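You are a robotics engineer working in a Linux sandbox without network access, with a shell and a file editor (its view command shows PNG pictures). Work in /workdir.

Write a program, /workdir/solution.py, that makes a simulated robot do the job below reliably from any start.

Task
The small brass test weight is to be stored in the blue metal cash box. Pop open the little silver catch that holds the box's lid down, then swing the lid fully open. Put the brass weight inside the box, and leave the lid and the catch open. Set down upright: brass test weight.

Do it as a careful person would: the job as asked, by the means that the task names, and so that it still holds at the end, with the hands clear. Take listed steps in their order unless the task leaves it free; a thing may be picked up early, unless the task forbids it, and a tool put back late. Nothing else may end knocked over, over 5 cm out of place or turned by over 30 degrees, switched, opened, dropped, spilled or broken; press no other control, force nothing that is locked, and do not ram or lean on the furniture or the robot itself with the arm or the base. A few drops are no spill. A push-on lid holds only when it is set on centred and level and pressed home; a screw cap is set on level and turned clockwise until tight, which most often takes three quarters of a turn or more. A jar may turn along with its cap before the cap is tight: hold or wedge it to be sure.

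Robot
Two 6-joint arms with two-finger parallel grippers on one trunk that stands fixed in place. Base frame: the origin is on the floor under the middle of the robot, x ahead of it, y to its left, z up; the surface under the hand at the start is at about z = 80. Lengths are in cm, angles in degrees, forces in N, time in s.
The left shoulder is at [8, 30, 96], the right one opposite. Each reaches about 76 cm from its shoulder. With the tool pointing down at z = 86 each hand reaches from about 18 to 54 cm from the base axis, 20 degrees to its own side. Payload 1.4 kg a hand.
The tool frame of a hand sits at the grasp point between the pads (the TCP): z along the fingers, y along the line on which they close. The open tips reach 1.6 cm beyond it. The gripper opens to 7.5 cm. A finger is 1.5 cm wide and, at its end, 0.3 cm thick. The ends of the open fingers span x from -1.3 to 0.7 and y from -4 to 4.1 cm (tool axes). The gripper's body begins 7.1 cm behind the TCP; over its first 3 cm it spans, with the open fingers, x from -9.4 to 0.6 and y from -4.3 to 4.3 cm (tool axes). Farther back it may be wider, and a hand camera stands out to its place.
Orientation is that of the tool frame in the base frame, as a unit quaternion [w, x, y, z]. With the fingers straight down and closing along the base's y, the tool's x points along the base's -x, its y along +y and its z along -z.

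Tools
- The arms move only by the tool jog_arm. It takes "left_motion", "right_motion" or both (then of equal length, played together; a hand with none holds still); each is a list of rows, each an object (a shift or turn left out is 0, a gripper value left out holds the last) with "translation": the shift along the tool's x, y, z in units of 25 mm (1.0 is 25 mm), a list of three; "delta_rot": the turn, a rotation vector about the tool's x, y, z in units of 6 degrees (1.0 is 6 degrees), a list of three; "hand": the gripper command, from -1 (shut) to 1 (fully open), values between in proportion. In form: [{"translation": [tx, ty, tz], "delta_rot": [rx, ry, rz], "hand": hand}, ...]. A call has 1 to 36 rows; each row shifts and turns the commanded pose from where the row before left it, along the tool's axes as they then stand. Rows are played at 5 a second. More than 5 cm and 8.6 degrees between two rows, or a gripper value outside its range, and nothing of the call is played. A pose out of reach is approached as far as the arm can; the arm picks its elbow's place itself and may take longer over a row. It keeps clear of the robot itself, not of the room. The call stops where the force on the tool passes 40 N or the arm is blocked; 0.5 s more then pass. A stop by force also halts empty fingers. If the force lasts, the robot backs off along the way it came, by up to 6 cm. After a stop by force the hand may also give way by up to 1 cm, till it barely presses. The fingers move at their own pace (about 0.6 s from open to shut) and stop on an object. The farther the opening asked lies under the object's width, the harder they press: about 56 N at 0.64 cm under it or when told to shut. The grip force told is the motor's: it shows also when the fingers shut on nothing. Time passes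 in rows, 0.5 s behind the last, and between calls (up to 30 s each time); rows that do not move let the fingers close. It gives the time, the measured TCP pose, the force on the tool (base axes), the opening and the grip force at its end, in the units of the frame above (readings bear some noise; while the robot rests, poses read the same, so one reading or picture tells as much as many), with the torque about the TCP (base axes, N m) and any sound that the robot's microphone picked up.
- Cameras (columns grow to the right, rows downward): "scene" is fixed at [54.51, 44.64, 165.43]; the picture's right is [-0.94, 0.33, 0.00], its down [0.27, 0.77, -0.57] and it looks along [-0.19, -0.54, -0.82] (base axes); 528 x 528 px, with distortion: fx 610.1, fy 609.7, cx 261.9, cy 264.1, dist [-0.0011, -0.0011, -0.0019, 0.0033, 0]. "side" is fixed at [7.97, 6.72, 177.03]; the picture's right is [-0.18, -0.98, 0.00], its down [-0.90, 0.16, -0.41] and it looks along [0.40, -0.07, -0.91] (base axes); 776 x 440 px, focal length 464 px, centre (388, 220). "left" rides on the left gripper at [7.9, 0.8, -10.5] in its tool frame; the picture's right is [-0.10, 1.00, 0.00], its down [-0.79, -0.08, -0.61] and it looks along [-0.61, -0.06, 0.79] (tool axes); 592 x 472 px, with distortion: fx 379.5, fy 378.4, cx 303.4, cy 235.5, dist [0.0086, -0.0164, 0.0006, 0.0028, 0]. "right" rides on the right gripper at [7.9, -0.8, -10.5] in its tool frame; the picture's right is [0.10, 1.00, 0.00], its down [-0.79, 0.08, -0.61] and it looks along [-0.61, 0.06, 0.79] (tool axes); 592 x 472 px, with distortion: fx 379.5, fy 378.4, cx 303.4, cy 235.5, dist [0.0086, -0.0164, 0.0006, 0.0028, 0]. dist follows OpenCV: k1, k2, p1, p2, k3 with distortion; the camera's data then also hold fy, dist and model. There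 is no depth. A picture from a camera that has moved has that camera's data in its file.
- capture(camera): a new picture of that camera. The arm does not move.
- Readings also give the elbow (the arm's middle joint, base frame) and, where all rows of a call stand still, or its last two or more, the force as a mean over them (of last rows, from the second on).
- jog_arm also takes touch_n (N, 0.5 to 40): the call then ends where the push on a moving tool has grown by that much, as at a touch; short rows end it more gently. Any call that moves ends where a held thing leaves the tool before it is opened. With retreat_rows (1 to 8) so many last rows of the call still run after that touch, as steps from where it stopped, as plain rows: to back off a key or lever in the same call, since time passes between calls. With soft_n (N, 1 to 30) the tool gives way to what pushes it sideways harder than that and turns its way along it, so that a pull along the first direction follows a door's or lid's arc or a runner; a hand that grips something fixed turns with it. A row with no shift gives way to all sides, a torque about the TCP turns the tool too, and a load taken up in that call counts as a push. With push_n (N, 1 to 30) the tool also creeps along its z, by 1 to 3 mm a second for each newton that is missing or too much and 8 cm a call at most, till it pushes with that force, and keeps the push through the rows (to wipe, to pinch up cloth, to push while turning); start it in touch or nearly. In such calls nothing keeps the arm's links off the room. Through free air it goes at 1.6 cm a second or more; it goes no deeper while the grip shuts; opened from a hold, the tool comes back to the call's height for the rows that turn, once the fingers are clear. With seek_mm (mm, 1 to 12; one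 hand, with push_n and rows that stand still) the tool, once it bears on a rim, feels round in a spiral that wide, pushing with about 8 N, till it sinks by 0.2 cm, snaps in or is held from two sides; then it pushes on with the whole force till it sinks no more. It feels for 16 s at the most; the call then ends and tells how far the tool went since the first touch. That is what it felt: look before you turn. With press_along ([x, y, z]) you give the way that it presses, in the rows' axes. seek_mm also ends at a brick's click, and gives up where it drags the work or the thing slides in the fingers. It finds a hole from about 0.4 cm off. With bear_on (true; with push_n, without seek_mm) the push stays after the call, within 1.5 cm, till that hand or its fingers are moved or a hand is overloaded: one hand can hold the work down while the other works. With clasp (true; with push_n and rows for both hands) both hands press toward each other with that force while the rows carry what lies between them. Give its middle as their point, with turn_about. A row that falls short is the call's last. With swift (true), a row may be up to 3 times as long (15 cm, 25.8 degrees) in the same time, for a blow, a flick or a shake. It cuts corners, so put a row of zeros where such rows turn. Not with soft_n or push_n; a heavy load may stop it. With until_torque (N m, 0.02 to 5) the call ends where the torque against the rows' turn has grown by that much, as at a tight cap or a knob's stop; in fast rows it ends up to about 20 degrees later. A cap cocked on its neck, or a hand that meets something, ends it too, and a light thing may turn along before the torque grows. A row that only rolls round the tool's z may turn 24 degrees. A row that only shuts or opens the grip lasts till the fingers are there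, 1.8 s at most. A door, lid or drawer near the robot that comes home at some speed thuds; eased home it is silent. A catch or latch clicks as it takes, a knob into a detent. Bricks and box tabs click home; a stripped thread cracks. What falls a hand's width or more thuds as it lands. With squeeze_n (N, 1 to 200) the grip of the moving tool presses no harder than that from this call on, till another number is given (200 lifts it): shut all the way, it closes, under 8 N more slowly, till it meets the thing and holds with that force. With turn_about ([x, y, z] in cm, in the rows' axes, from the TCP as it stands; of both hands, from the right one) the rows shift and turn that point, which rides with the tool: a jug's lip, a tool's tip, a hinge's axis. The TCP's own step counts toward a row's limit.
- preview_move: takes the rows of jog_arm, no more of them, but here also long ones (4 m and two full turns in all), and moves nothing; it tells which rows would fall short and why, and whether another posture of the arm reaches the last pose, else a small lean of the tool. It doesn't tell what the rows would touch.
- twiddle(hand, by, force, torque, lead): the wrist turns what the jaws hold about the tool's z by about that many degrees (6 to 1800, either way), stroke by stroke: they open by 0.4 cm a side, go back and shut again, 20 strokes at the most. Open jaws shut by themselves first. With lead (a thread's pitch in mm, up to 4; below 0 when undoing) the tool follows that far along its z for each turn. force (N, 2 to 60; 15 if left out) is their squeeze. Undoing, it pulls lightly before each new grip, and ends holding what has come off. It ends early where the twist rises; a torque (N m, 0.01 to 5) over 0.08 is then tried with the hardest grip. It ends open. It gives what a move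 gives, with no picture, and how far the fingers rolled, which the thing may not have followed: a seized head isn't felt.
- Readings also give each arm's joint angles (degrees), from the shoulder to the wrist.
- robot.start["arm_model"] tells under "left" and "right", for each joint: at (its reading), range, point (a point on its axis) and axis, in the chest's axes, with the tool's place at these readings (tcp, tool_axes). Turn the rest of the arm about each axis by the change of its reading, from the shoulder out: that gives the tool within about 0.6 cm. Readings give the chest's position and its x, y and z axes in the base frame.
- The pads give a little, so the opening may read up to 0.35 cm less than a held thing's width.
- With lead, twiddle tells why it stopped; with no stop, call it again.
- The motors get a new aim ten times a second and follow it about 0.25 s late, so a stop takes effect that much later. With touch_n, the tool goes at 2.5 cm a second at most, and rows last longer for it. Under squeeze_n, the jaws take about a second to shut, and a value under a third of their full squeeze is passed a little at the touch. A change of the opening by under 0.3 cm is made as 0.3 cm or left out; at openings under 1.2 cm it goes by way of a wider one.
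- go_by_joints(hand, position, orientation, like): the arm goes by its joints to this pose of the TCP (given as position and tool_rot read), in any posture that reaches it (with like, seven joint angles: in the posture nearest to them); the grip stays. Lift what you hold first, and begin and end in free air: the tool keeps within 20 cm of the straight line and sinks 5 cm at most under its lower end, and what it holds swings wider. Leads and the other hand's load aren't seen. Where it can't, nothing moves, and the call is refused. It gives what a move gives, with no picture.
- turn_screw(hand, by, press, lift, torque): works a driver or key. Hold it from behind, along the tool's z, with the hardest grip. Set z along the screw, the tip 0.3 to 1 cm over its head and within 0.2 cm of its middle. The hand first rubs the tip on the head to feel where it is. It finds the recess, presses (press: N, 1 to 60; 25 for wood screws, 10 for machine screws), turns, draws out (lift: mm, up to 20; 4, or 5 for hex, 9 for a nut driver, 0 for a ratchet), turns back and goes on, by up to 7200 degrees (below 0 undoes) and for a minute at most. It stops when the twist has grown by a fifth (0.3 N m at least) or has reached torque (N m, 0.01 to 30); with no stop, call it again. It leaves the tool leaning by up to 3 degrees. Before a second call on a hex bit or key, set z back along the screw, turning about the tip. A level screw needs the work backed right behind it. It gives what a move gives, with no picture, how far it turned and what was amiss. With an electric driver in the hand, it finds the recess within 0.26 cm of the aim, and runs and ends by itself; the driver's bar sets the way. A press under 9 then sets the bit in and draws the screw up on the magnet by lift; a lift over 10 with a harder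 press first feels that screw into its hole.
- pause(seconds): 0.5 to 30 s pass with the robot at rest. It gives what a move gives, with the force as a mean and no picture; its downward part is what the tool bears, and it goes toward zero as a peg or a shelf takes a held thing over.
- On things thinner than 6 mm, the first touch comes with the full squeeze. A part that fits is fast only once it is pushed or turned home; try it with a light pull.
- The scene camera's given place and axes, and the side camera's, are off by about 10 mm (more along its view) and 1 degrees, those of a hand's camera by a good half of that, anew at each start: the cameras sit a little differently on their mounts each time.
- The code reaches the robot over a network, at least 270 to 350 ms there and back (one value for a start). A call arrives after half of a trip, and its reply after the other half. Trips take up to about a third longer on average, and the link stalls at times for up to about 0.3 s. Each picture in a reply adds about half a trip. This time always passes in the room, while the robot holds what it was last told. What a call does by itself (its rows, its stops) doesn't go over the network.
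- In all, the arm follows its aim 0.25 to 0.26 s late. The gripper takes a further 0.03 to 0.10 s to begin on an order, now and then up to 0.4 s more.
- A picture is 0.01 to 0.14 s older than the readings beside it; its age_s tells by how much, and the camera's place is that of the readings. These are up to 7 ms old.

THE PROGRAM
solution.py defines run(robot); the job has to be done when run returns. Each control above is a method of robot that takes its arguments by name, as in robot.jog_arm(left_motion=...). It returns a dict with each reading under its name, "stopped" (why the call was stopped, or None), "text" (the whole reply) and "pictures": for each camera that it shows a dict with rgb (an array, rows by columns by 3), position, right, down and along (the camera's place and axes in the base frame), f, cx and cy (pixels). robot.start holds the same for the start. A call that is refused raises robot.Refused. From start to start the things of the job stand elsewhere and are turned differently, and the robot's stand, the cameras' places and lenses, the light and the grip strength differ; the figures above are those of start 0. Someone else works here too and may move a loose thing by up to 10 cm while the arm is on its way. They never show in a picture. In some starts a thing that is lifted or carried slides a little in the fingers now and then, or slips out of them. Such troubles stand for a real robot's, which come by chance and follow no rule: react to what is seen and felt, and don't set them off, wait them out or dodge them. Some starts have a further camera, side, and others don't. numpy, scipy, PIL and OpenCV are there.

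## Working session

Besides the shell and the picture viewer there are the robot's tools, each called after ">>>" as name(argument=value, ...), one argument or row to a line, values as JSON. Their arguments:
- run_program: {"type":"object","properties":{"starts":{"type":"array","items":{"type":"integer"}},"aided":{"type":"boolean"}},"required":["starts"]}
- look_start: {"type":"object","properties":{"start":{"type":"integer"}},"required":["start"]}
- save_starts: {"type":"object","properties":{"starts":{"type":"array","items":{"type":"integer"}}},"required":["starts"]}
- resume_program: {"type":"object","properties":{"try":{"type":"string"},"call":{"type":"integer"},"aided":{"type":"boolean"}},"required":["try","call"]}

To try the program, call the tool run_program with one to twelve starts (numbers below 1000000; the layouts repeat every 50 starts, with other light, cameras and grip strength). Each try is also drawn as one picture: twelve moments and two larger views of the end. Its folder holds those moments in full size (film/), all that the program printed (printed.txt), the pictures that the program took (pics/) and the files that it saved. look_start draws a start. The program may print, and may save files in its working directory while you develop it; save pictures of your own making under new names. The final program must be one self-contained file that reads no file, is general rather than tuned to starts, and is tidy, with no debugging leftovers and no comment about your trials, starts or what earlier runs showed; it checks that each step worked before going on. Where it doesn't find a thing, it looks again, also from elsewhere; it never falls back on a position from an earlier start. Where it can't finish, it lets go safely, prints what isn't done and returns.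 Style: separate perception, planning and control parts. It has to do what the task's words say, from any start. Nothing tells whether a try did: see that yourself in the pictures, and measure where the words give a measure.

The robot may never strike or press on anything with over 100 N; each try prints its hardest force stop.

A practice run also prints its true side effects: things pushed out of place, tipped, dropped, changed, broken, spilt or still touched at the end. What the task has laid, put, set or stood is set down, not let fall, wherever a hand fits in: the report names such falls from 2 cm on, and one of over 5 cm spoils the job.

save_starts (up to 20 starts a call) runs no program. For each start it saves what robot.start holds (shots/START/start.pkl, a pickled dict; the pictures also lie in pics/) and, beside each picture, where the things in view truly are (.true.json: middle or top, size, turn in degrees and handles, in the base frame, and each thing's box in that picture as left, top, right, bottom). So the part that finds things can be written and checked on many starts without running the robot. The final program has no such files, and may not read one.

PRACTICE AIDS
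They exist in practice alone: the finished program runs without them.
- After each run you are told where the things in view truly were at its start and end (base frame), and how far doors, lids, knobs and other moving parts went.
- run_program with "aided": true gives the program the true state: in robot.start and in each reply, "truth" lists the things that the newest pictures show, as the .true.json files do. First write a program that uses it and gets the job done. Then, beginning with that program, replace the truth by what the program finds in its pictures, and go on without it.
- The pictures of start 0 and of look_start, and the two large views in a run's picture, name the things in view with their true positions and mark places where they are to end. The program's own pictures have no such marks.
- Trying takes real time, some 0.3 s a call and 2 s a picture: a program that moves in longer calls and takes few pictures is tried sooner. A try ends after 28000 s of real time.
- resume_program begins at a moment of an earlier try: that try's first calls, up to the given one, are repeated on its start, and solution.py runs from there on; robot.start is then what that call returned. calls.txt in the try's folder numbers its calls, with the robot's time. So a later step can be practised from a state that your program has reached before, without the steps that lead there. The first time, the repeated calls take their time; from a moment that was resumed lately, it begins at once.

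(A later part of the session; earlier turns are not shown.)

```bash
cd /workdir/runs; for s in 3 14; do echo == $s; grep -v ' play ' 011_start$s/log.txt | cut -c1-200; done; echo == 4; grep -v 'see_box ok' 011_start4/log.txt | cut -c1-150 | sed 's/ w54.6.*//; s/ w0.0[0-9]*//' | sed -n '9,200p' | awk 'NR<50 || /read_catch|stroke|swing|see_box|Fail/'
```

```text
== 3
#10 find_box [46.61 -3.72 95.98] T[c0.0 l-0.0 b46.0,-3.6,-84 w55.2,31.6,83.0/0]
#10 best_stroke left -1.6 40-40 tip[ 3.17 -8.93  9.87] way[-0.97  0.06 -0.24] len5.8 z[-0.75  0.04 -0.66] x[ 0.62 -0.33 -0.71] sag[-0.11 -0.1   0.26 -0.27 -0.07 -0.08]
#13 see_box ok s0.84 c0.39 d0.55 ch[-21.96  -2.72   1.02  -1.13   0.9    1.3 ] box[42.14 17.32 94.67] lid0.0
#13 best_stroke left -1.1 40-40 tip[ 1.88 -9.12  9.12] way[-0.98  0.15 -0.14] len4.5 z[-0.56  0.09 -0.82] x[ 0.8  -0.21 -0.57] sag[-0.09 -0.2   0.4  -0.22 -0.1   0.01]
#15 see_box BAD s0.36 c0.28 d0.46 ch[16.55  1.79  0.11 -1.75  0.18 -2.05] box[42.14 17.32 94.67] lid0.0
#17 see_box BAD s0.46 c0.37 d0.18 ch[18.41  2.16 -0.57  2.04 -1.69 -3.14] box[42.14 17.32 94.67] lid0.0
#37 see_box BAD s0.31 c0.34 d0.55 ch[15.14  4.53 -0.15 -1.62 -0.74  6.05] box[42.14 17.32 94.67] lid0.0
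Traceback (most recent call last):
  File "solution.py", line 1568, in run
    job.open_catch()
    ~~~~~~~~~~~~~~^^
  File "solution.py", line 1460, in open_catch
    self.push_catch(hand, stroke, 1.5)
    ~~~~~~~~~~~~~~~^^^^^^^^^^^^^^^^^^^
  File "solution.py", line 1444, in push_catch
    view, fit = self.survey_box(hand, hand.joints, doubt=(0.5, 0.5, 1.5))
                ~~~~~~~~~~~~~~~^^^^^^^^^^^^^^^^^^^^^^^^^^^^^^^^^^^^^^^^^^
  File "solution.py", line 1415, in survey_box
    raise Failed("the box is not where it was")
<run_path>.Failed: the box is not where it was

T[c0.0 l-0.0 b46.0,-3.6,-84 w55.2,31.6,83.0/0]
== 14
#10 find_box [54.17 -6.44 14.94] T[c0.0 l-0.0 b53.7,-8.0,-166 w41.9,17.9,83.0/0]
#10 best_stroke right -1.3 40-40 tip[ 2.48 -8.92  9.34] way[-0.97  0.07 -0.22] len4.2 z[ 0.69  0.16 -0.71] x[-0.71 -0.07 -0.7 ] sag[-0.03  0.1  -0.28  0.18 -0.03 -0.  ]
#13 see_box BAD s0.51 c0.45 d0.17 ch[ 1.34  0.86 -0.64 -0.22  1.73  3.84] box[54.17 -6.44 14.94] lid0.0
Traceback (most recent call last):
  File "solution.py", line 1568, in run
    job.open_catch()
    ~~~~~~~~~~~~~~^^
  File "solution.py", line 1457, in open_catch
    self.survey_box(hand, hand.arm.solve(self.box @ stroke.hover)[0])
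    ~~~~~~~~~~~~~~~^^^^^^^^^^^^^^^^^^^^^^^^^^^^^^^^^^^^^^^^^^^^^^^^^^
  File "solution.py", line 1415, in survey_box
    raise Failed("the box is not where it was")
<run_path>.Failed: the box is not where it was

T[c0.0 l-0.0 b53.7,-8.0,-166 w41.9,17.9,83.0/0]
== 4
#13 best_stroke right -2.0 35-40 tip[ 2.8  -9.41  9.03] way[-0.97  0.22 -0.03] len4.5 z[ 0.77  0.26 -0.58] x[-0.61  0.03 -0.79] sag[-0.02  0.12 -0.17 
#14 play r tip[  5.2  -13.56   7.04] lag[0.22 0.24 0.68] T[c0.0 l-0.0 b63.4,2.5,11
#16 play r tip[ 4.15 -9.77  8.45] lag[-0.06 -0.17 -1.12] T[c0.0 l-0.0 b63.4,2.5,11
#18 play r tip[ 3.74 -9.77  8.77] lag[-0.11 -0.26 -0.65] T[c0.0 l-0.0 b63.4,2.5,11
#19 play r tip[ 3.47 -9.56  8.87] lag[ 0.01 -0.21 -0.68] T[c0.0 l-0.0 b63.4,2.5,11
#20 play r tip[ 3.09 -9.46  8.92] lag[ 0.02 -0.2  -0.7 ] T[c0.0 l-0.0 b63.4,2.5,11
#21 play r tip[ 2.68 -9.49  9.01] lag[ 0.01 -0.31 -0.67] T[c0.0 l-0.0 b63.4,2.5,11
#22 play r tip[ 2.21 -9.31  8.92] lag[-0.08 -0.27 -0.75] T[c0.0 l-0.0 b63.4,2.5,11
#23 play r tip[ 1.78 -9.28  8.89] lag[-0.12 -0.34 -0.8 ] T[c0.0 l-0.0 b63.4,2.5,11
#24 play r tip[ 1.42 -9.21  8.91] lag[-0.1  -0.41 -0.83] T[c0.0 l-0.0 b63.4,2.5,11
#25 play r tip[ 1.2 -9.2  9.1] lag[ 0.06 -0.54 -0.66] T[c0.1 l-0.0 b63.4,2.5,11
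#26 play r tip[ 1.03 -9.19  9.04] lag[ 0.25 -0.69 -0.64] T[c0.4 l-0.0 b63.4,2.5,11
#27 play r tip[ 0.73 -9.19  9.1 ] lag[ 0.32 -0.87 -0.54] T[c1.0 l-0.0 b63.4,2.5,11
#28 play r tip[ 0.46 -9.18  9.02] lag[ 0.41 -1.06 -0.54] T[c1.5 l-0.0 b63.4,2.5,11
#29 play r tip[ 0.14 -9.15  9.04] lag[ 0.46 -1.15 -0.47] T[c2.0 l-0.0 b63.4,2.5,11
#30 play r tip[-0.28 -9.13  8.97] lag[ 0.42 -1.22 -0.47] T[c3.1 l-0.0 b63.4,2.5,11
#31 play r tip[-0.71 -9.14  8.87] lag[ 0.37 -1.31 -0.54] T[c3.8 l-0.0 b63.4,2.5,11
#32 play r tip[-1.04 -9.14  8.9 ] lag[ 0.43 -1.39 -0.51] T[c3.9 l-0.0 b63.4,2.5,11
#33 play r tip[-1.59 -9.14  8.79] lag[ 0.27 -1.47 -0.6 ] T[c4.1 l-0.0 b63.4,2.5,11
#34 play r tip[-2.09 -8.1   8.82] lag[ 0.11 -0.54 -0.61] T[c4.1 l-0.0 b63.4,2.5,11
#35 play r tip[ 4.25 -9.75  9.71] lag[-0.01  0.14  0.97] T[c3.9 l-0.0 b63.4,2.5,11
#36 play r tip[  5.31 -13.66   7.53] lag[0.01 0.16 0.58] T[c3.9 l-0.0 b63.4,2.5,11
#37 play r tip[-8.26 -2.11 12.14] lag[ 0.46 -0.19 -0.66] T[c3.9 l-0.0 b63.4,2.5,11
#38 read_catch felt 43 seen 4 (9.0) -> 4 T[c3.9 l-0.0 b63.4,2.5,11
#38 best_stroke right -1.5 40-40 tip[ 1.36 -7.97  9.73] way[-0.9  -0.15 -0.4 ] len3.5 z[ 0.58  0.71 -0.4 ] x[-0.47  0.7   0.54] sag[ 0.04 -0.22  0.15 
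#39 play r tip[  3.43 -10.32  14.47] lag[-0.04  0.13  0.57] T[c3.9 l-0.0 b63.4,2.5,11
#41 play r tip[ 2.64 -7.78 10.2 ] lag[-0.03 -0.22  0.64] T[c3.9 l-0.0 b63.4,2.5,11
#43 play r tip[ 2.09 -7.78  9.14] lag[-0.19 -0.14 -1.28] T[c3.9 l-0.0 b63.4,2.5,11
#44 play r tip[ 1.67 -7.97  9.72] lag[-0.09  0.01 -0.93] T[c3.9 l-0.0 b63.4,2.5,11
#45 play r tip[ 1.36 -8.02  9.45] lag[-0.01  0.07 -1.12] T[c3.9 l-0.0 b63.4,2.5,11
#46 play r tip[ 0.97 -8.11  9.63] lag[ 0.02  0.12 -0.9 ] T[c3.9 l-0.0 b63.4,2.5,11
#47 play r tip[ 0.65 -8.11  9.73] lag[ 0.06  0.18 -0.62] T[c4.8 l-0.0 b63.4,2.5,11
#48 play r tip[ 0.54 -8.13  9.69] lag[ 0.27  0.19 -0.38] T[c6.3 l-0.0 b63.4,2.5,11
#49 play r tip[ 0.24 -8.12  9.7 ] lag[ 0.29  0.23 -0.09] T[c10.1 l-0.0 b63.4,2.5,11
#50 play r tip[ 0.02 -8.19  9.67] lag[0.37 0.2  0.22] T[c12.6 l-0.0 b63.4,2.5,11
#51 play r tip[-0.18 -8.18  9.66] lag[0.45 0.24 0.56] T[c15.0 l-0.0 b63.4,2.5,11
#52 play r tip[-0.48 -8.2   9.58] lag[0.42 0.26 0.87] T[c19.0 l-0.0 b63.4,2.5,11
#53 play r tip[-0.69 -8.2   9.49] lag[0.47 0.32 1.12] T[c21.7 l-0.0 b63.4,2.5,11
#54 play r tip[-0.93 -8.2   9.48] lag[0.46 0.4  1.26] T[c25.2 l-0.0 b63.4,2.5,11
#55 play r tip[-1.21 -8.22  9.37] lag[0.41 0.48 1.3 ] T[c29.5 l-0.0 b63.4,2.5,11
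#56 play r tip[-1.75 -8.27  9.05] lag[0.2  0.53 1.15] T[c38.7 l-0.0 b63.4,2.5,11
#57 play r tip[-2.13 -8.4   8.64] lag[0.2  0.51 0.91] T[c46.5 l-0.0 b63.4,2.5,11
#58 play r tip[ 2.77 -7.65 10.84] lag[-0.02 -0.08  0.9 ] T[c46.6 l-0.0 b63.4,2.5,11
#59 play r tip[  3.49 -10.24  14.26] lag[0.15 0.19 0.54] T[c46.6 l-0.0 b63.4,2.5,11
#60 play r tip[ -7.31 -12.93  12.59] lag[-0.07  0.41 -0.98] T[c46.6 l-0.0 b63.4,2.5,11
#61 read_catch felt 16 seen 46 (10.8) -> 46 T[c46.6 l-0.0 b63.4,2.5,11
#61 best_stroke right -1.0 80-80 tip[-1.29 -8.71  9.29] way[-0.4  -0.04 -0.92] len3.8 z[ 0.68  0.55 -0.49] x[-0.47  0.84  0.29] sag[-0.05  0.13 -0.39 
#62 play r tip[-4.24 -7.97 12.76] lag[ 0.11 -0.28 -0.69] T[c46.6 l-0.0 b63.4,2.5,11
#64 play r tip[-0.66 -8.51 10.96] lag[0.03 0.27 0.58] T[c46.6 l-0.0 b63.4,2.5,11
#82 read_catch felt 53 seen 44 (9.4) -> 44 T[c53.1 l-0.0 b63.4,2.5,11
#82 best_stroke right -0.9 80-80 tip[-1.29 -8.73  9.89] way[-0.38 -0.05 -0.92] len4.3 z[ 0.77  0.43 -0.47] x[-0.43  0.9   0.11] sag[ 0.05 -0.15 -0.26 
#105 read_catch felt 59 seen 56 (2.7) -> 56 T[c57.6 l-0.0 b63.4,2.5,11
#105 best_stroke right -0.8 80-80 tip[-2.31 -9.    8.61] way[-0.19  0.03 -0.98] len2.7 z[ 0.81  0.38 -0.45] x[-0.44  0.9  -0.03] sag[-0.13 -0.31 -0.03
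#127 read_catch felt 80 seen 72 (5.8) -> 74 T[c74.7 l-0.0 b63.4,2.5,11
#127 swings r -0.2; l w0.0 -108.6; l w0.8 -120.0; r w0.8 -169.3;
#156 swing_lid T[c74.8 l93.3 b63.4,4.8,12
```

```bash
cd /workdir/runs; f(){ cut -c1-170 | sed 's/ w[0-9.]*,[0-9.]*,83.*//; s/ play//'; }; awk '/swings/{p=1} p' 011_start4/log.txt | f; echo; grep -v 'see_box ok' 011_start12/log.txt | awk '/swings/{p=1} p||/read_catch|stroke/' | f; echo;  awk '/#61 best/{p=1} /#82/{p=0} p' 011_start4/log.txt | f | sed -n '9,22p'
```

```text
#127 swings r w0.0 -0.2; l w0.0 -108.6; l w0.8 -120.0; r w0.8 -169.3;
#128 r tip[-10.67  -4.37  18.61] lag[ 0.17 -0.21 -0.43] w0.0 T[c74.7 l-0.0 b63.4,2.5,11
#129 r tip[  0.98 -13.8   10.6 ] lag[0.07 0.1  0.76] w0.0 T[c74.7 l-0.0 b63.4,2.5,11
#130 see_box ok s0.80 c0.53 d0.71 ch[-0.03  0.06  0.09 -0.06 -0.41  0.06] box[62.96  3.15 10.6 ] lid0.0
#131 r tip[  0.49 -11.26   6.85] lag[ 0.35 -0.21  1.16] w0.0 T[c74.7 l-0.0 b63.4,2.5,11
#132 see_box ok s0.76 c0.54 d0.58 ch[ 0.1  -0.2  -0.07 -0.03 -0.09 -0.06] box[62.89  3.24 10.71] lid0.0
#133 r tip[  0.24 -11.28   6.15] lag[ 0.12 -0.24 -0.02] w0.0 T[c74.7 l-0.0 b63.4,2.5,11
#134 r tip[  0.22 -11.23   6.18] lag[ 0.13 -0.3  -0.34] w0.0 T[c74.7 l-0.0 b63.4,2.5,11
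#135 r tip[  0.41 -11.22   6.58] lag[ 0.27 -0.3  -0.18] w0.0 T[c74.7 l-0.0 b63.4,2.5,11
#136 r tip[  0.31 -10.74   6.54] lag[ 0.18 -0.17 -0.1 ] w0.0 T[c74.7 l-0.0 b63.4,2.5,11
#137 r tip[  0.43 -10.33   6.61] lag[ 0.14 -0.07  0.02] w0.0 T[c74.7 l-0.0 b63.4,2.5,11
#138 r tip[ 0.28 -9.91  6.38] lag[ 0.07 -0.06 -0.15] w0.0 T[c74.7 l-0.0 b63.4,2.5,11
#139 r tip[ 0.29 -9.49  6.35] lag[ 0.08 -0.03 -0.22] w0.0 T[c74.7 l-0.0 b63.4,2.5,11
#140 r tip[ 0.34 -9.09  6.42] lag[ 0.14 -0.03 -0.19] w0.0 T[c74.7 l-0.0 b63.4,2.5,11
#141 r tip[ 0.34 -8.68  6.36] lag[ 0.17 -0.02 -0.24] w0.0 T[c74.7 l-0.0 b63.4,2.5,11
#142 r tip[ 0.28 -8.3   6.27] lag[ 0.14 -0.04 -0.37] w0.0 T[c74.7 l-0.0 b63.4,2.5,11
#143 r tip[ 0.16 -8.36  7.55] lag[-0.07 -0.33 -2.05] w0.0 T[c74.7 l1.5 b63.4,2.5,11
#144 r tip[ 0.16 -8.31  8.59] lag[-0.04 -0.47 -2.56] w0.0 T[c74.7 l4.8 b63.4,2.5,11
#145 r tip[ 0.2  -8.25  8.94] lag[ 0.02 -0.53 -2.39] w0.0 T[c74.7 l5.8 b63.4,2.5,11
#146 r tip[ 0.57 -6.45  8.97] lag[ 0.26 -1.53 -2.36] w0.0 T[c74.7 l6.3 b63.5,3.9,12
#147 r tip[ 0.58 -5.53 10.68] lag[ 0.59 -1.38 -2.2 ] w0.0 T[c74.7 l12.3 b63.3,4.6,12
#148 r tip[ 0.52 -5.47 10.79] lag[ 0.83 -1.45 -1.95] w0.0 T[c74.7 l12.6 b63.3,4.6,12
#149 r tip[ 0.71 -4.69 12.91] lag[ 0.26 -1.32 -2.48] w0.0 T[c74.8 l20.8 b63.4,4.8,12
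#150 r tip[ 0.66 -1.66 16.68] lag[ 0.27 -0.87 -1.82] w0.0 T[c74.8 l38.9 b63.4,4.8,12
#151 r tip[ 0.51  1.87 18.61] lag[ 0.18 -0.72 -2.02] w0.0 T[c74.8 l54.9 b63.4,4.8,12
#152 r tip[ 0.53  5.94 21.04] lag[ 0.15 -0.56  0.32] w0.0 T[c74.8 l74.8 b63.4,4.8,12
#153 r tip[ 0.45 10.24 21.45] lag[ 0.05 -0.3   0.58] w0.0 T[c74.8 l92.9 b63.4,4.8,12
#154 r tip[ 0.33 10.31 21.03] lag[ 0.24 -0.34  0.82] w0.0 T[c74.8 l93.3 b63.4,4.8,12
#155 r tip[ 0.33 10.31 21.04] lag[ 0.24 -0.34  0.83] w0.0 T[c74.8 l93.3 b63.4,4.8,12
#156 r tip[-0.06  6.83 20.69] lag[ 0.28  0.14 -0.93] w0.0 T[c74.8 l93.3 b63.4,4.8,12
#156 swing_lid T[c74.8 l93.3 b63.4,4.8,12
#157 r tip[ -0.62 -14.34  19.71] lag[-0.05  0.28 -0.51] w0.0 T[c74.8 l93.3 b63.4,4.8,12
#158 see_box ok s0.57 c0.61 d0.67 ch[-0.55 -1.64  0.   -0.04  0.14 -0.57] box[63.1   4.89 11.23] lid105.0
T[c74.8 l93.3 b63.4,4.8,12

#10 best_stroke right -2.7 35-40 tip[  3.   -10.19   9.39] way[-0.93  0.31 -0.2 ] len5.1 z[ 0.45 -0.52 -0.72] x[ 0.68  0.73 -0.1 ] sag[-0.02  0.06 -0.27  0.36 -0.02 -0.01
#13 best_stroke right -2.0 37-40 tip[ 3.11 -9.81  8.91] way[-0.98  0.19 -0.1 ] len5.1 z[ 0.61 -0.47 -0.64] x[ 0.6   0.8  -0.02] sag[-0.01  0.05 -0.17  0.36 -0.02  0.01]
#40 read_catch felt 0 seen 42 (4.5) -> 42 T[c43.6 l-0.0 b54.6,-6.6,82
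#40 best_stroke right -4.4 67-69 tip[-0.6  -8.97  9.47] way[-0.72 -0.07 -0.69] len4.1 z[ 0.41 -0.35 -0.84] x[0.89 0.34 0.3 ] sag[ 0.03  0.02 -0.21  0.15 -0.14  0.12]
#64 read_catch felt 48 seen 66 (3.7) -> 60 T[c64.3 l-0.0 b54.6,-6.6,82
#64 best_stroke right -5.0 59-75 tip[-1.69 -7.57  9.98] way[-0.45 -0.44 -0.78] len4.6 z[ 0.34 -0.33 -0.88] x[0.93 0.27 0.26] sag[-0.01 -0.04 -0.06  0.15 -0.14 -0.08]
#89 read_catch felt 67 seen 74 (1.8) -> 70 T[c72.3 l-0.0 b54.6,-6.6,82
#89 best_stroke right -2.9 69-80 tip[-1.72 -8.34  9.01] way[ 0.03 -0.5  -0.86] len0.2 z[ 0.48 -0.35 -0.8 ] x[0.87 0.28 0.4 ] sag[-0.02 -0.12 -0.2   0.15 -0.19 -0.04]
#103 read_catch felt 69 seen 70 (2.9) -> 70 T[c72.3 l-0.0 b54.6,-6.6,82
#103 best_stroke right -2.7 69-80 tip[-1.08 -9.86  7.82] way[-0.03 -0.27 -0.96] len1.0 z[ 0.24 -0.43 -0.87] x[0.96 0.26 0.14] sag[ 0.09 -0.22  0.09 -0.1  -0.09  0.18]
#119 read_catch felt 69 seen 66 (3.4) -> 70 T[c72.3 l-0.0 b54.5,-6.6,82
#119 swings l w5.0 -2.4; r w5.0 -2.4; r w0.0 -93.7; l w0.0 -500.0;
#120 r tip[-39.87  19.76  22.08] lag[-0.03 -0.46  0.08] w0.0 T[c72.3 l-0.0 b54.5,-6.6,82
#121 l tip[11.02 -2.65 17.72] lag[0.43 0.23 0.32] w7.51 T[c72.3 l-0.0 b54.5,-6.6,82
#122 swings l w5.0 -1.2; l w0.0 -500.0;
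#123 l tip[10.99 -4.07 18.18] lag[0.3  0.25 0.21] w7.51 T[c72.3 l-0.0 b54.5,-6.6,82
#124 l tip[ 3.54 -3.66 13.09] lag[0.34 0.1  0.01] w7.51 T[c72.3 l-0.0 b54.5,-6.6,82
#126 l tip[ 6.71 -6.12 11.57] lag[0.03 0.43 0.13] w7.51 T[c72.3 l-0.0 b54.5,-6.6,82
#128 l tip[ 6.38 -6.59 11.81] lag[-0.19  0.22  0.22] w7.51 T[c72.3 l-0.0 b54.5,-6.6,82
#129 l tip[ 6.48 -6.52 11.31] lag[-0.28  0.16 -0.67] w7.51 T[c72.3 l-0.0 b54.5,-6.6,82
#130 l tip[ 6.62 -6.38 11.79] lag[-0.24  0.21 -0.61] w7.51 T[c72.3 l-0.0 b54.5,-6.6,82
#131 l tip[ 6.08 -7.79  9.52] lag[-0.44  0.05  0.74] w7.51 T[c72.3 l-0.0 b54.5,-6.6,82
#132 l tip[ 6.38 -8.06  9.09] lag[-0.41 -0.31  0.44] w7.51 T[c72.3 l-0.0 b54.5,-6.6,82
#133 l tip[ 6.53 -7.66  9.1 ] lag[-0.33 -0.33 -0.04] w7.51 T[c72.3 l-0.0 b54.5,-6.6,82
#134 l tip[ 6.64 -7.31  9.05] lag[-0.22  0.01 -0.08] w5.07 T[c72.3 l-0.0 b54.5,-6.6,82
#135 l tip[ 6.87 -6.19 12.8 ] lag[ 0.45 -0.08 -1.62] w5.03 T[c72.3 l13.8 b54.3,-6.4,83
#136 l tip[ 6.63 -2.94 18.13] lag[ 0.16 -0.31 -0.97] w5.03 T[c72.3 l37.5 b54.3,-6.3,83
#137 l tip[ 6.57  1.42 21.38] lag[ 0.05 -0.42 -0.58] w5.03 T[c72.3 l58.3 b54.3,-6.3,83
#138 l tip[ 6.44  6.55 22.84] lag[-0.11 -0.43 -0.29] w5.03 T[c72.4 l78.8 b54.3,-6.3,83
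#139 l tip[ 6.36 11.96 22.29] lag[-0.17 -0.18  0.53] w5.07 T[c72.4 l99.6 b54.2,-6.3,83
#140 l tip[ 6.45 11.93 22.22] lag[-0.08 -0.21  0.45] w7.45 T[c72.4 l101.7 b54.2,-6.3,83
#141 l tip[ 6.67 15.98 21.84] lag[-0.22 -0.2  -0.23] w7.45 T[c72.4 l105.0 b54.2,-6.3,83
#141 swing_lid T[c72.4 l105.0 b54.2,-6.3,83
#142 l tip[ 8.89 -6.67 17.73] lag[-0.17  0.1   0.49] w7.45 T[c72.4 l105.0 b54.2,-6.3,83
T[c72.4 l105.0 b54.2,-6.3,83

#69 r tip[-0.91 -8.75  9.92] lag[0.37 0.15 1.03] w0.0 T[c46.6 l-0.0 b63.4,2.5,11
#70 r tip[-1.21 -8.74  9.39] lag[0.28 0.12 0.78] w0.0 T[c46.6 l-0.0 b63.4,2.5,11
#71 r tip[-1.38 -8.77  9.03] lag[0.29 0.09 0.85] w0.0 T[c46.6 l-0.0 b63.4,2.5,11
#72 r tip[-1.58 -8.75  8.62] lag[0.27 0.1  0.8 ] w0.0 T[c46.6 l-0.0 b63.4,2.5,11
#73 r tip[-1.73 -8.75  8.36] lag[0.29 0.14 0.91] w0.0 T[c46.6 l-0.0 b63.4,2.5,11
#74 r tip[-1.82 -8.75  8.12] lag[0.34 0.15 1.02] w0.0 T[c46.6 l-0.0 b63.4,2.5,11
#75 r tip[-1.82 -8.74  8.08] lag[0.49 0.19 1.34] w0.0 T[c46.7 l-0.0 b63.4,2.5,11
#76 r tip[-2.01 -8.73  7.95] lag[0.46 0.22 1.56] w0.0 T[c50.3 l-0.0 b63.4,2.5,11
#77 r tip[-2.11 -8.73  7.85] lag[0.47 0.25 1.84] w0.0 T[c52.1 l-0.0 b63.4,2.5,11
#78 r tip[-2.09 -8.72  7.73] lag[0.58 0.3  2.11] w0.0 T[c53.0 l-0.0 b63.4,2.5,11
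#79 r tip[-0.68 -8.67 10.17] lag[-0.16 -0.16 -1.11] w0.0 T[c53.1 l-0.0 b63.4,2.5,11
#80 r tip[-4.25 -8.03 13.01] lag[ 0.06 -0.33 -0.48] w0.0 T[c53.1 l-0.0 b63.4,2.5,11
#81 r tip[-9.94 -6.56 19.54] lag[ 0.19 -0.34 -0.34] w0.0 T[c53.1 l-0.0 b63.4,2.5,11
```

```bash
cd /workdir && ls -la . src dev && wc -l src/*.py && cat src/a_geometry.py
```

```text
.:
total 128
drwxr-xr-x  9 agent agent  4096 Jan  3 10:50 .
drwxr-xr-x 22 root  root   4096 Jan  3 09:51 ..
drwxr-xr-x  2 agent agent  4096 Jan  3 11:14 dev
-rwxr-xr-x  1 agent agent   154 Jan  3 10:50 mk.sh
-rw-r--r--  1 agent agent   932 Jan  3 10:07 mont.py
drwxr-xr-x  2 agent agent  4096 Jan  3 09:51 pics
drwxr-xr-x 16 agent agent  4096 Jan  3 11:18 runs
drwxr-xr-x 40 agent agent  4096 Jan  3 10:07 shots
-rw-r--r--  1 agent agent 77189 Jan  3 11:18 solution.py
drwxr-xr-x  2 agent agent  4096 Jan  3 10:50 src
drwxr-xr-x  3 agent agent  4096 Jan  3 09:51 start0
-rw-r--r--  1 agent agent   817 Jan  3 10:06 tab.py
drwxr-xr-x  2 agent agent  4096 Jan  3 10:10 v
-rw-r--r--  1 agent agent   593 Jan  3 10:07 zoom.py

dev:
total 200
drwxr-xr-x 2 agent agent  4096 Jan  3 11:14 .
drwxr-xr-x 9 agent agent  4096 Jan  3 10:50 ..
-rw-r--r-- 1 agent agent  1094 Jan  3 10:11 Ts.pkl
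-rw-r--r-- 1 agent agent  1201 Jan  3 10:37 a1.py
-rw-r--r-- 1 agent agent  1529 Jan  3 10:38 a2.py
-rw-r--r-- 1 agent agent   956 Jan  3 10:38 a3.py
-rw-r--r-- 1 agent agent  1508 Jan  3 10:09 base0.py
-rw-r--r-- 1 agent agent  1643 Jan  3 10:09 e1.py
-rw-r--r-- 1 agent agent  2286 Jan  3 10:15 e2.py
-rw-r--r-- 1 agent agent  2438 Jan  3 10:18 e3.py
-rw-r--r-- 1 agent agent 25140 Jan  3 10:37 err.pkl
-rw-r--r-- 1 agent agent  4612 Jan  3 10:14 f1.py
-rw-r--r-- 1 agent agent  1854 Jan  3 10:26 feas.py
-rw-r--r-- 1 agent agent  1636 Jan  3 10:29 feas2.py
-rw-r--r-- 1 agent agent  4169 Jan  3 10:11 g1.py
-rw-r--r-- 1 agent agent   787 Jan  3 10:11 g2.py
-rw-r--r-- 1 agent agent   847 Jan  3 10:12 g3.py
-rw-r--r-- 1 agent agent  3996 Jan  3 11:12 gt010.pkl
-rw-r--r-- 1 agent agent   897 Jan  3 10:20 kin.py
-rw-r--r-- 1 agent agent  1446 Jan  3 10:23 lib.py
-rw-r--r-- 1 agent agent  1732 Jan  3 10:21 ov.py
-rw-r--r-- 1 agent agent  1147 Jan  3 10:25 ov2.py
-rw-r--r-- 1 agent agent   487 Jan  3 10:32 prof.py
-rw-r--r-- 1 agent agent 12749 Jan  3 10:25 rel.pkl
-rw-r--r-- 1 agent agent   907 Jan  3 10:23 t_box.py
-rw-r--r-- 1 agent agent  1146 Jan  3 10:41 t_catch.py
-rw-r--r-- 1 agent agent   636 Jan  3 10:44 t_lid.py
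-rw-r--r-- 1 agent agent  1387 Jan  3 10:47 t_trk.py
-rw-r--r-- 1 agent agent   373 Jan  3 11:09 tab2.py
-rw-r--r-- 1 agent agent   451 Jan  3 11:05 v1.py
-rw-r--r-- 1 agent agent  1062 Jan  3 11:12 v2.py
-rw-r--r-- 1 agent agent  2429 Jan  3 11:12 v3.py
-rw-r--r-- 1 agent agent   620 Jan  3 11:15 v4.py
-rw-r--r-- 1 agent agent   572 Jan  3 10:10 viz.py
-rw-r--r-- 1 agent agent  3175 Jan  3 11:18 wrap.py
-rw-r--r-- 1 agent agent  3239 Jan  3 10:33 x1.py
-rw-r--r-- 1 agent agent   370 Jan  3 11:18 x2.py
-rw-r--r-- 1 agent agent   546 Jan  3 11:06 x3.py
-rw-r--r-- 1 agent agent  2146 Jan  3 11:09 x4.py

src:
total 96
drwxr-xr-x 2 agent agent  4096 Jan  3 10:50 .
drwxr-xr-x 9 agent agent  4096 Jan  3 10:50 ..
-rw-r--r-- 1 agent agent 13099 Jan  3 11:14 a_geometry.py
-rw-r--r-- 1 agent agent 21693 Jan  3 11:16 b_perception.py
-rw-r--r-- 1 agent agent  8215 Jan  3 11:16 c_planning.py
-rw-r--r-- 1 agent agent  6026 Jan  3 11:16 d_catch.py
-rw-r--r-- 1 agent agent  8557 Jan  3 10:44 e_lid.py
-rw-r--r-- 1 agent agent 16044 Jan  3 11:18 g_control.py
  312 src/a_geometry.py
  418 src/b_perception.py
  179 src/c_planning.py
  109 src/d_catch.py
  152 src/e_lid.py
  337 src/g_control.py
 1507 total
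"""Opens the cash box's catch and lid and stands the brass test weight inside it.

The file has four parts: geometry (frames and shapes), perception, planning and control.
Lengths are in cm and angles in degrees. The box frame has its origin under the middle of the
box, x to the right of someone who faces the catch, y toward the hinge and z up.
"""
import copy
import itertools
import math

import cv2
import numpy as np
from scipy.ndimage import map_coordinates
from scipy.spatial.distance import cdist
from scipy.spatial.transform import Rotation

# ======================================================================================
# Geometry
# ======================================================================================

SIDES = ("left", "right")
X, Y, Z = np.eye(3)


def unit(v):
    v = np.asarray(v, float)
    return v / np.maximum(np.linalg.norm(v, axis=-1, keepdims=True), 1e-12)


def norm(v):
    return np.linalg.norm(v, axis=-1)


def rotation(vector):
    """Rotation matrices for rotation vectors in degrees."""
    vector = np.asarray(vector, float)
    matrices = Rotation.from_rotvec(np.radians(vector.reshape(-1, 3))).as_matrix()
    return matrices.reshape(vector.shape[:-1] + (3, 3))


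def rotation_vector(matrix):
    vectors = np.degrees(Rotation.from_matrix(matrix.reshape(-1, 3, 3)).as_rotvec())
    return vectors.reshape(matrix.shape[:-2] + (3,))


def turn(axis, degrees):
    return rotation(np.asarray(degrees, float)[..., None] * axis)


def pose(R=np.eye(3), p=(0.0, 0.0, 0.0)):
    R, p = np.asarray(R, float), np.asarray(p, float)
    T = np.zeros(np.broadcast_shapes(R.shape[:-2], p.shape[:-1]) + (4, 4))
    T[..., :3, :3], T[..., :3, 3], T[..., 3, 3] = R, p, 1.0
    return T


def rotate(R, v):
    return (R @ np.asarray(v, float)[..., None])[..., 0]


def inverse(T):
    R = np.swapaxes(T[..., :3, :3], -1, -2)
    return pose(R, -rotate(R, T[..., :3, 3]))


def apply(T, points):
    """Points (..., n, 3) moved by the poses T (..., 4, 4)."""
    return np.asarray(points, float) @ np.swapaxes(T[..., :3, :3], -1, -2) + T[..., None, :3, 3]


def at(T, point):
    """One point moved by the poses T."""
    return rotate(T[..., :3, :3], point) + T[..., :3, 3]


def shifted(T, shift):
    return pose(T[..., :3, :3], T[..., :3, 3] + shift)


def holding(R, local, point):
    """The pose with rotation R that has its own point `local` at `point`."""
    return pose(R, np.asarray(point, float) - rotate(R, local))


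def turn_about(point, axis, degrees):
    return holding(turn(axis, degrees), point, point)


def nudge(T, change, centre):
    """T shifted by change[:3] and turned by change[3:] about a point, all in its outer frame."""
    change = np.asarray(change, float)
    return holding(rotation(change[..., 3:]), centre, centre + change[..., :3]) @ T


def blend(A, B, share):
    """Poses on the straight way from A to B."""
    share = np.asarray(share, float)[..., None]
    spin = rotation_vector(A[:3, :3].T @ B[:3, :3])
    return pose(A[:3, :3] @ rotation(share * spin), A[:3, 3] + share * (B[:3, 3] - A[:3, 3]))


def line(A, B, step=1.0, angle=4.0):
    """Poses from A (left out) to B, at most `step` and `angle` apart."""
    spin = norm(rotation_vector(A[:3, :3].T @ B[:3, :3]))
    count = max(1, math.ceil(max(norm(B[:3, 3] - A[:3, 3]) / step, spin / angle)))
    return blend(A, B, np.arange(1, count + 1) / count)


def heading(T):
    return math.degrees(math.atan2(T[1, 0], T[0, 0]))


def wrap(degrees):
    return (degrees + 180.0) % 360.0 - 180.0


def grid(*axes):
    return np.stack(np.meshgrid(*axes, indexing="ij"), -1).reshape(-1, len(axes)).astype(float)


class Block:
    """A cuboid between two corners of a frame."""

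    def __init__(self, low, high, frame=np.eye(4)):
        self.low, self.high, self.frame = np.array(low, float), np.array(high, float), frame
        self.middle, self.half = (self.low + self.high) / 2, (self.high - self.low) / 2

    def moved(self, T):
        return Block(self.low, self.high, T @ self.frame)

    def grown(self, margin):
        return Block(self.low - margin, self.high + margin, self.frame)

    def corners(self):
        return apply(self.frame, grid(*zip(self.low, self.high)))

    def distance(self, points):
        """Signed distance of points (..., 3) from the surface."""
        back = inverse(self.frame)
        local = back[:3, :3] @ points.reshape(-1, 3).T + (back[:3, 3] - self.middle)[:, None]
        beyond = np.abs(local) - self.half[:, None]
        outside = np.sqrt((np.maximum(beyond, 0.0) ** 2).sum(0))
        return (outside + np.minimum(beyond.max(0), 0.0)).reshape(points.shape[:-1])

    def hides(self, eye, points, slack=0.15):
        """Whether the block lies between the eye and the points."""
        back = inverse(self.frame)
        origin = at(back, eye)
        ray = apply(back, points) - origin
        ray = np.where(np.abs(ray) < 1e-9, 1e-9, ray)
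        a, b = (self.low - origin) / ray, (self.high - origin) / ray
        enter, leave = np.minimum(a, b).max(-1), np.maximum(a, b).min(-1)
        return (enter < leave) & (leave > 0) & (enter < 1 - slack / norm(ray))


# ---- The cash box and the weight ----

BODY = Block((-12, -8, 0), (12, 8, 7.5))
LID = Block((-12, -8, 7.52), (12, 8, 8.15))
SHUT_BOX = Block((-12, -8, 0), (12, 8, 8.15))
TAB = Block((4.05, -7.35, 8.15), (9.0, -6.7, 10.0))
PIN = Block((-0.28, -9.27, 7.55), (0.28, -8.0, 8.02))
HOOK_ARM = Block((-1.2, -8.9, 4.0), (-0.55, -8.35, 8.2))
HOOK_BAR = Block((-1.2, -8.9, 8.2), (0.7, -8.35, 8.85))
HUB = Block((-0.75, -8.87, 4.05), (0.75, -8.1, 5.5))
WING = Block((-0.37, -10.48, 3.45), (0.37, -8.87, 6.15))
CATCH = (HOOK_ARM, HOOK_BAR, HUB, WING)
CATCH_PIVOT = np.array([0.0, -8.5, 4.8])
HINGE = np.array([0.0, 8.0, 7.8])
CATCH_OPEN, LID_OPEN = 80.0, 105.0
WALL, FLOOR = 0.4, 0.3
WALLS = (Block((-12, -8, 0), (12, WALL - 8, 7.5)), Block((-12, 8 - WALL, 0), (12, 8, 7.5)),
         Block((-12, -8, 0), (WALL - 12, 8, 7.5)), Block((12 - WALL, -8, 0), (12, 8, 7.5)),
         Block((-12, -8, 0), (12, 8, FLOOR)))
WEIGHT = Block((-1.95, -1.95, 0), (1.95, 1.95, 6.1))


def lid_frame(degrees):
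    return turn_about(HINGE, -X, degrees)


def catch_frame(degrees):
    return turn_about(CATCH_PIVOT, -Y, degrees)


# ---- The robot ----

TIP = np.array([0.1, 0.0, 1.55])
FULL_WIDTH = 7.5
# Sections through a finger: z, then the x of its slanted side, then its thickness.
FINGER = np.array([(1.55, -0.45, 0.28), (0.2, -1.75, 0.52), (-1.1, -2.95, 0.78), (-3.0, -4.7, 1.55),
                   (-4.95, -6.7, 2.35), (-6.0, -9.2, 2.4), (-7.1, -9.2, 2.4)])
FINGER_BACK = 0.7


def chain(a, b, radius, spacing=None):
    """Spheres (x, y, z, r) along a line."""
    a, b = np.array(a, float), np.array(b, float)
    count = math.ceil(norm(b - a) / (spacing or 0.8 * radius)) + 1
    return np.c_[np.linspace(a, b, count), np.full(count, radius)]


def finger_points(width):
    """Points (x, y, z, 0) on the surface of both fingers, dense near the tips."""
    points = []
    for z in (1.55, 1.1, 0.6, 0.1, -0.5, -1.1, -2.0, -3.0, -4.0, -4.95, -6.0, -7.1):
        slant, thick = (np.interp(-z, -FINGER[:, 0], FINGER[:, k]) for k in (1, 2))
        count = min(5, 2 + int((FINGER_BACK - slant) / 0.9))
        for x in np.linspace(slant, FINGER_BACK, count):
            for y in (width / 2 + thick,) + ((width / 2,) if width > 1.0 else ()):
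                points += [(x, y, z, 0.0), (x, -y, z, 0.0)]
    return np.array(points)


def fingertip_skin(spacing=0.33, length=4.4):
    """Points all over the ends of the shut fingers."""
    points = []
    for z in np.arange(TIP[2], TIP[2] - length, -spacing):
        slant, thick = (np.interp(-z, -FINGER[:, 0], FINGER[:, k]) for k in (1, 2))
        xs = np.linspace(slant, FINGER_BACK, min(8, 2 + round((FINGER_BACK - slant) / spacing / 1.5)))
        ys = np.linspace(-thick, thick, 2 + round(1.5 * thick / spacing))[1:-1]
        points += [(x, y, z) for x in xs for y in (-thick, thick)] + [(x, y, z) for x in xs[[0, -1]] for y in ys]
    return np.array(points)


SKIN = fingertip_skin()
HAND_SPHERES = np.concatenate(
    [chain((x, -4.0, -8.3), (x, 4.0, -8.3), 1.4, 2.0) for x in (-0.7, -3.2, -5.7, -8.1)]
    + [chain((-4.4, 0, -11), (-4.4, 0, -14), 3.1), chain((-8.2, 0, -11), (-8.2, 0, -11), 1.9),
       chain((-1.5, 0, -12.7), (8.0, 0, -11.5), 1.0, 1.3), chain((8.7, 0, -11.6), (8.7, 0, -11.6), 2.2)])
WRIST_SPHERES = np.concatenate([chain((-6.3, 0, 7.4), (0.3, 0, 7.4), 3.6), chain((-4.8, 0, 4), (-4.8, 0, 4), 2.6),
                                chain((0, -1, 0), (0, 1, 0), 3.4), chain((0, 0, 3), (0, 0, 3), 3.0)])
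FOREARM_SPHERES = np.concatenate([chain((-5.8, 0, 6), (-5.8, 0, 24.5), 3.5), chain((0, -1.6, 0), (0, 1.6, 0), 3.6),
                                  chain((-6, -1.6, 5), (-6, 1.6, 5), 4.0)])
UPPER_ARM_SPHERES = chain((0, 0, 12), (0, 0, 24), 3.6)
MOVING_JOINTS = [0, 1, 3, 4, 5, 6]


class Arm:
    """Kinematics and shape of one arm, in the base frame. Joint vectors hold the readings of the six moving joints."""

    def __init__(self, start, side):
        model = start["arm_model"][side]
        chest = pose(np.array(start["chest axes"], float).T, start["chest position"])
        axes = np.array(model["axis"], float)[MOVING_JOINTS] @ chest[:3, :3].T
        points = apply(chest, np.array(model["point"], float)[MOVING_JOINTS])
        tcp = at(chest, model["tcp"])
        for j in range(5, -1, -1):
            back = turn_about(points[j], unit(axes[j]), -model["at"][MOVING_JOINTS[j]])
            axes[j + 1:] = axes[j + 1:] @ back[:3, :3].T
            points[j + 1:] = apply(back, points[j + 1:])
            tcp = at(back, tcp)
        self.side = side
        self.limits = np.array(model["range"], float)[MOVING_JOINTS]
        self.sign = np.sign(axes[0, 2])
        self.base = np.array([points[0, 0], points[0, 1], points[1, 2]])
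        self.shoulder = points[1, 0] - points[0, 0]
        self.upper = points[2, 2] - points[1, 2]
        self.fore = (points[3] - points[2]) * (1, 0, 1)
        self.straight = -math.degrees(math.atan2(self.fore[0], self.fore[2]))
        self.wrist = points[4, 2] - points[3, 2]
        self.reach = np.array([tcp[0] - points[5, 0], 0.0, abs(tcp[1] - points[4, 1])])
        self.offsets, self.seat = np.zeros(6), np.eye(4)

    def corrected(self, errors):
        """The same arm with six joint offsets, and a shift and a turn of the whole arm."""
        arm = copy.copy(self)
        arm.offsets, arm.seat = errors[:6], nudge(np.eye(4), errors[6:], self.base)
        return arm

    def frames(self, q):
        """Frames of the upper arm, forearm, wrist and tool."""
        q = np.moveaxis(q + self.offsets, -1, 0)
        upper = self.seat @ pose(turn(Z, self.sign * q[0]), self.base) @ pose(turn(Y, q[1]), self.shoulder * X)
        fore = upper @ pose(turn(Y, q[2]), self.upper * Z)
        wrist = fore @ pose(turn(Y, q[3]), self.fore)
        R = turn(X, self.sign * (q[4] - 90.0)) @ turn(Z, self.sign * q[5])
        return upper, fore, wrist, wrist @ pose(R, self.wrist * Z + rotate(R, self.reach))

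    def tool(self, q):
        return self.frames(q)[3]

    def solve(self, T):
        """Joints for tool poses, and the room left to the nearest limit (below 0: out of reach)."""
        T = inverse(self.seat) @ T
        centre = at(T, -self.reach) - self.base
        yaw = np.degrees(np.arctan2(centre[..., 1], centre[..., 0]))
        R = turn(Z, -yaw) @ T[..., :3, :3]
        pitch = np.degrees(np.arctan2(R[..., 0, 2], R[..., 2, 2]))
        pitch = (pitch + 60.0) % 360.0 - 60.0
        lean = -np.degrees(np.arcsin(np.clip(R[..., 1, 2], -1, 1)))
        rest = turn(X, -lean) @ turn(Y, -pitch) @ R
        roll = np.degrees(np.arctan2(rest[..., 1, 0], rest[..., 0, 0]))
        out = norm(centre[..., :2]) - self.shoulder - self.wrist * np.sin(np.radians(pitch))
        up = centre[..., 2] - self.wrist * np.cos(np.radians(pitch))
        fore, span = norm(self.fore), np.hypot(out, up)
        cosine = (span ** 2 - self.upper ** 2 - fore ** 2) / (2 * self.upper * fore)
        bend = np.arccos(np.clip(cosine, -1, 1))
        shoulder = np.degrees(np.arctan2(out, up) - np.arctan2(fore * np.sin(bend), self.upper + fore * np.cos(bend)))
        elbow = np.degrees(bend) + self.straight
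        q = np.stack([self.sign * yaw, shoulder, elbow, pitch - shoulder - elbow,
                      90.0 + self.sign * lean, self.sign * roll], -1) - self.offsets
        room = np.minimum(q - self.limits[:, 0], self.limits[:, 1] - q).min(-1)
        return q, np.minimum(room, 8.0 * (self.upper + fore - span))

    def spheres(self, q, width):
        """Centres (..., n, 3) and radii (n) that cover the arm; the fingers' points come first."""
        upper, fore, wrist, tool = self.frames(q)
        parts = ((tool, finger_points(width)), (tool, HAND_SPHERES), (wrist, WRIST_SPHERES),
                 (fore, FOREARM_SPHERES), (upper, UPPER_ARM_SPHERES))
        return (np.concatenate([apply(T, s[:, :3]) for T, s in parts], -2),
                np.concatenate([s[:, 3] for _, s in parts]))
```

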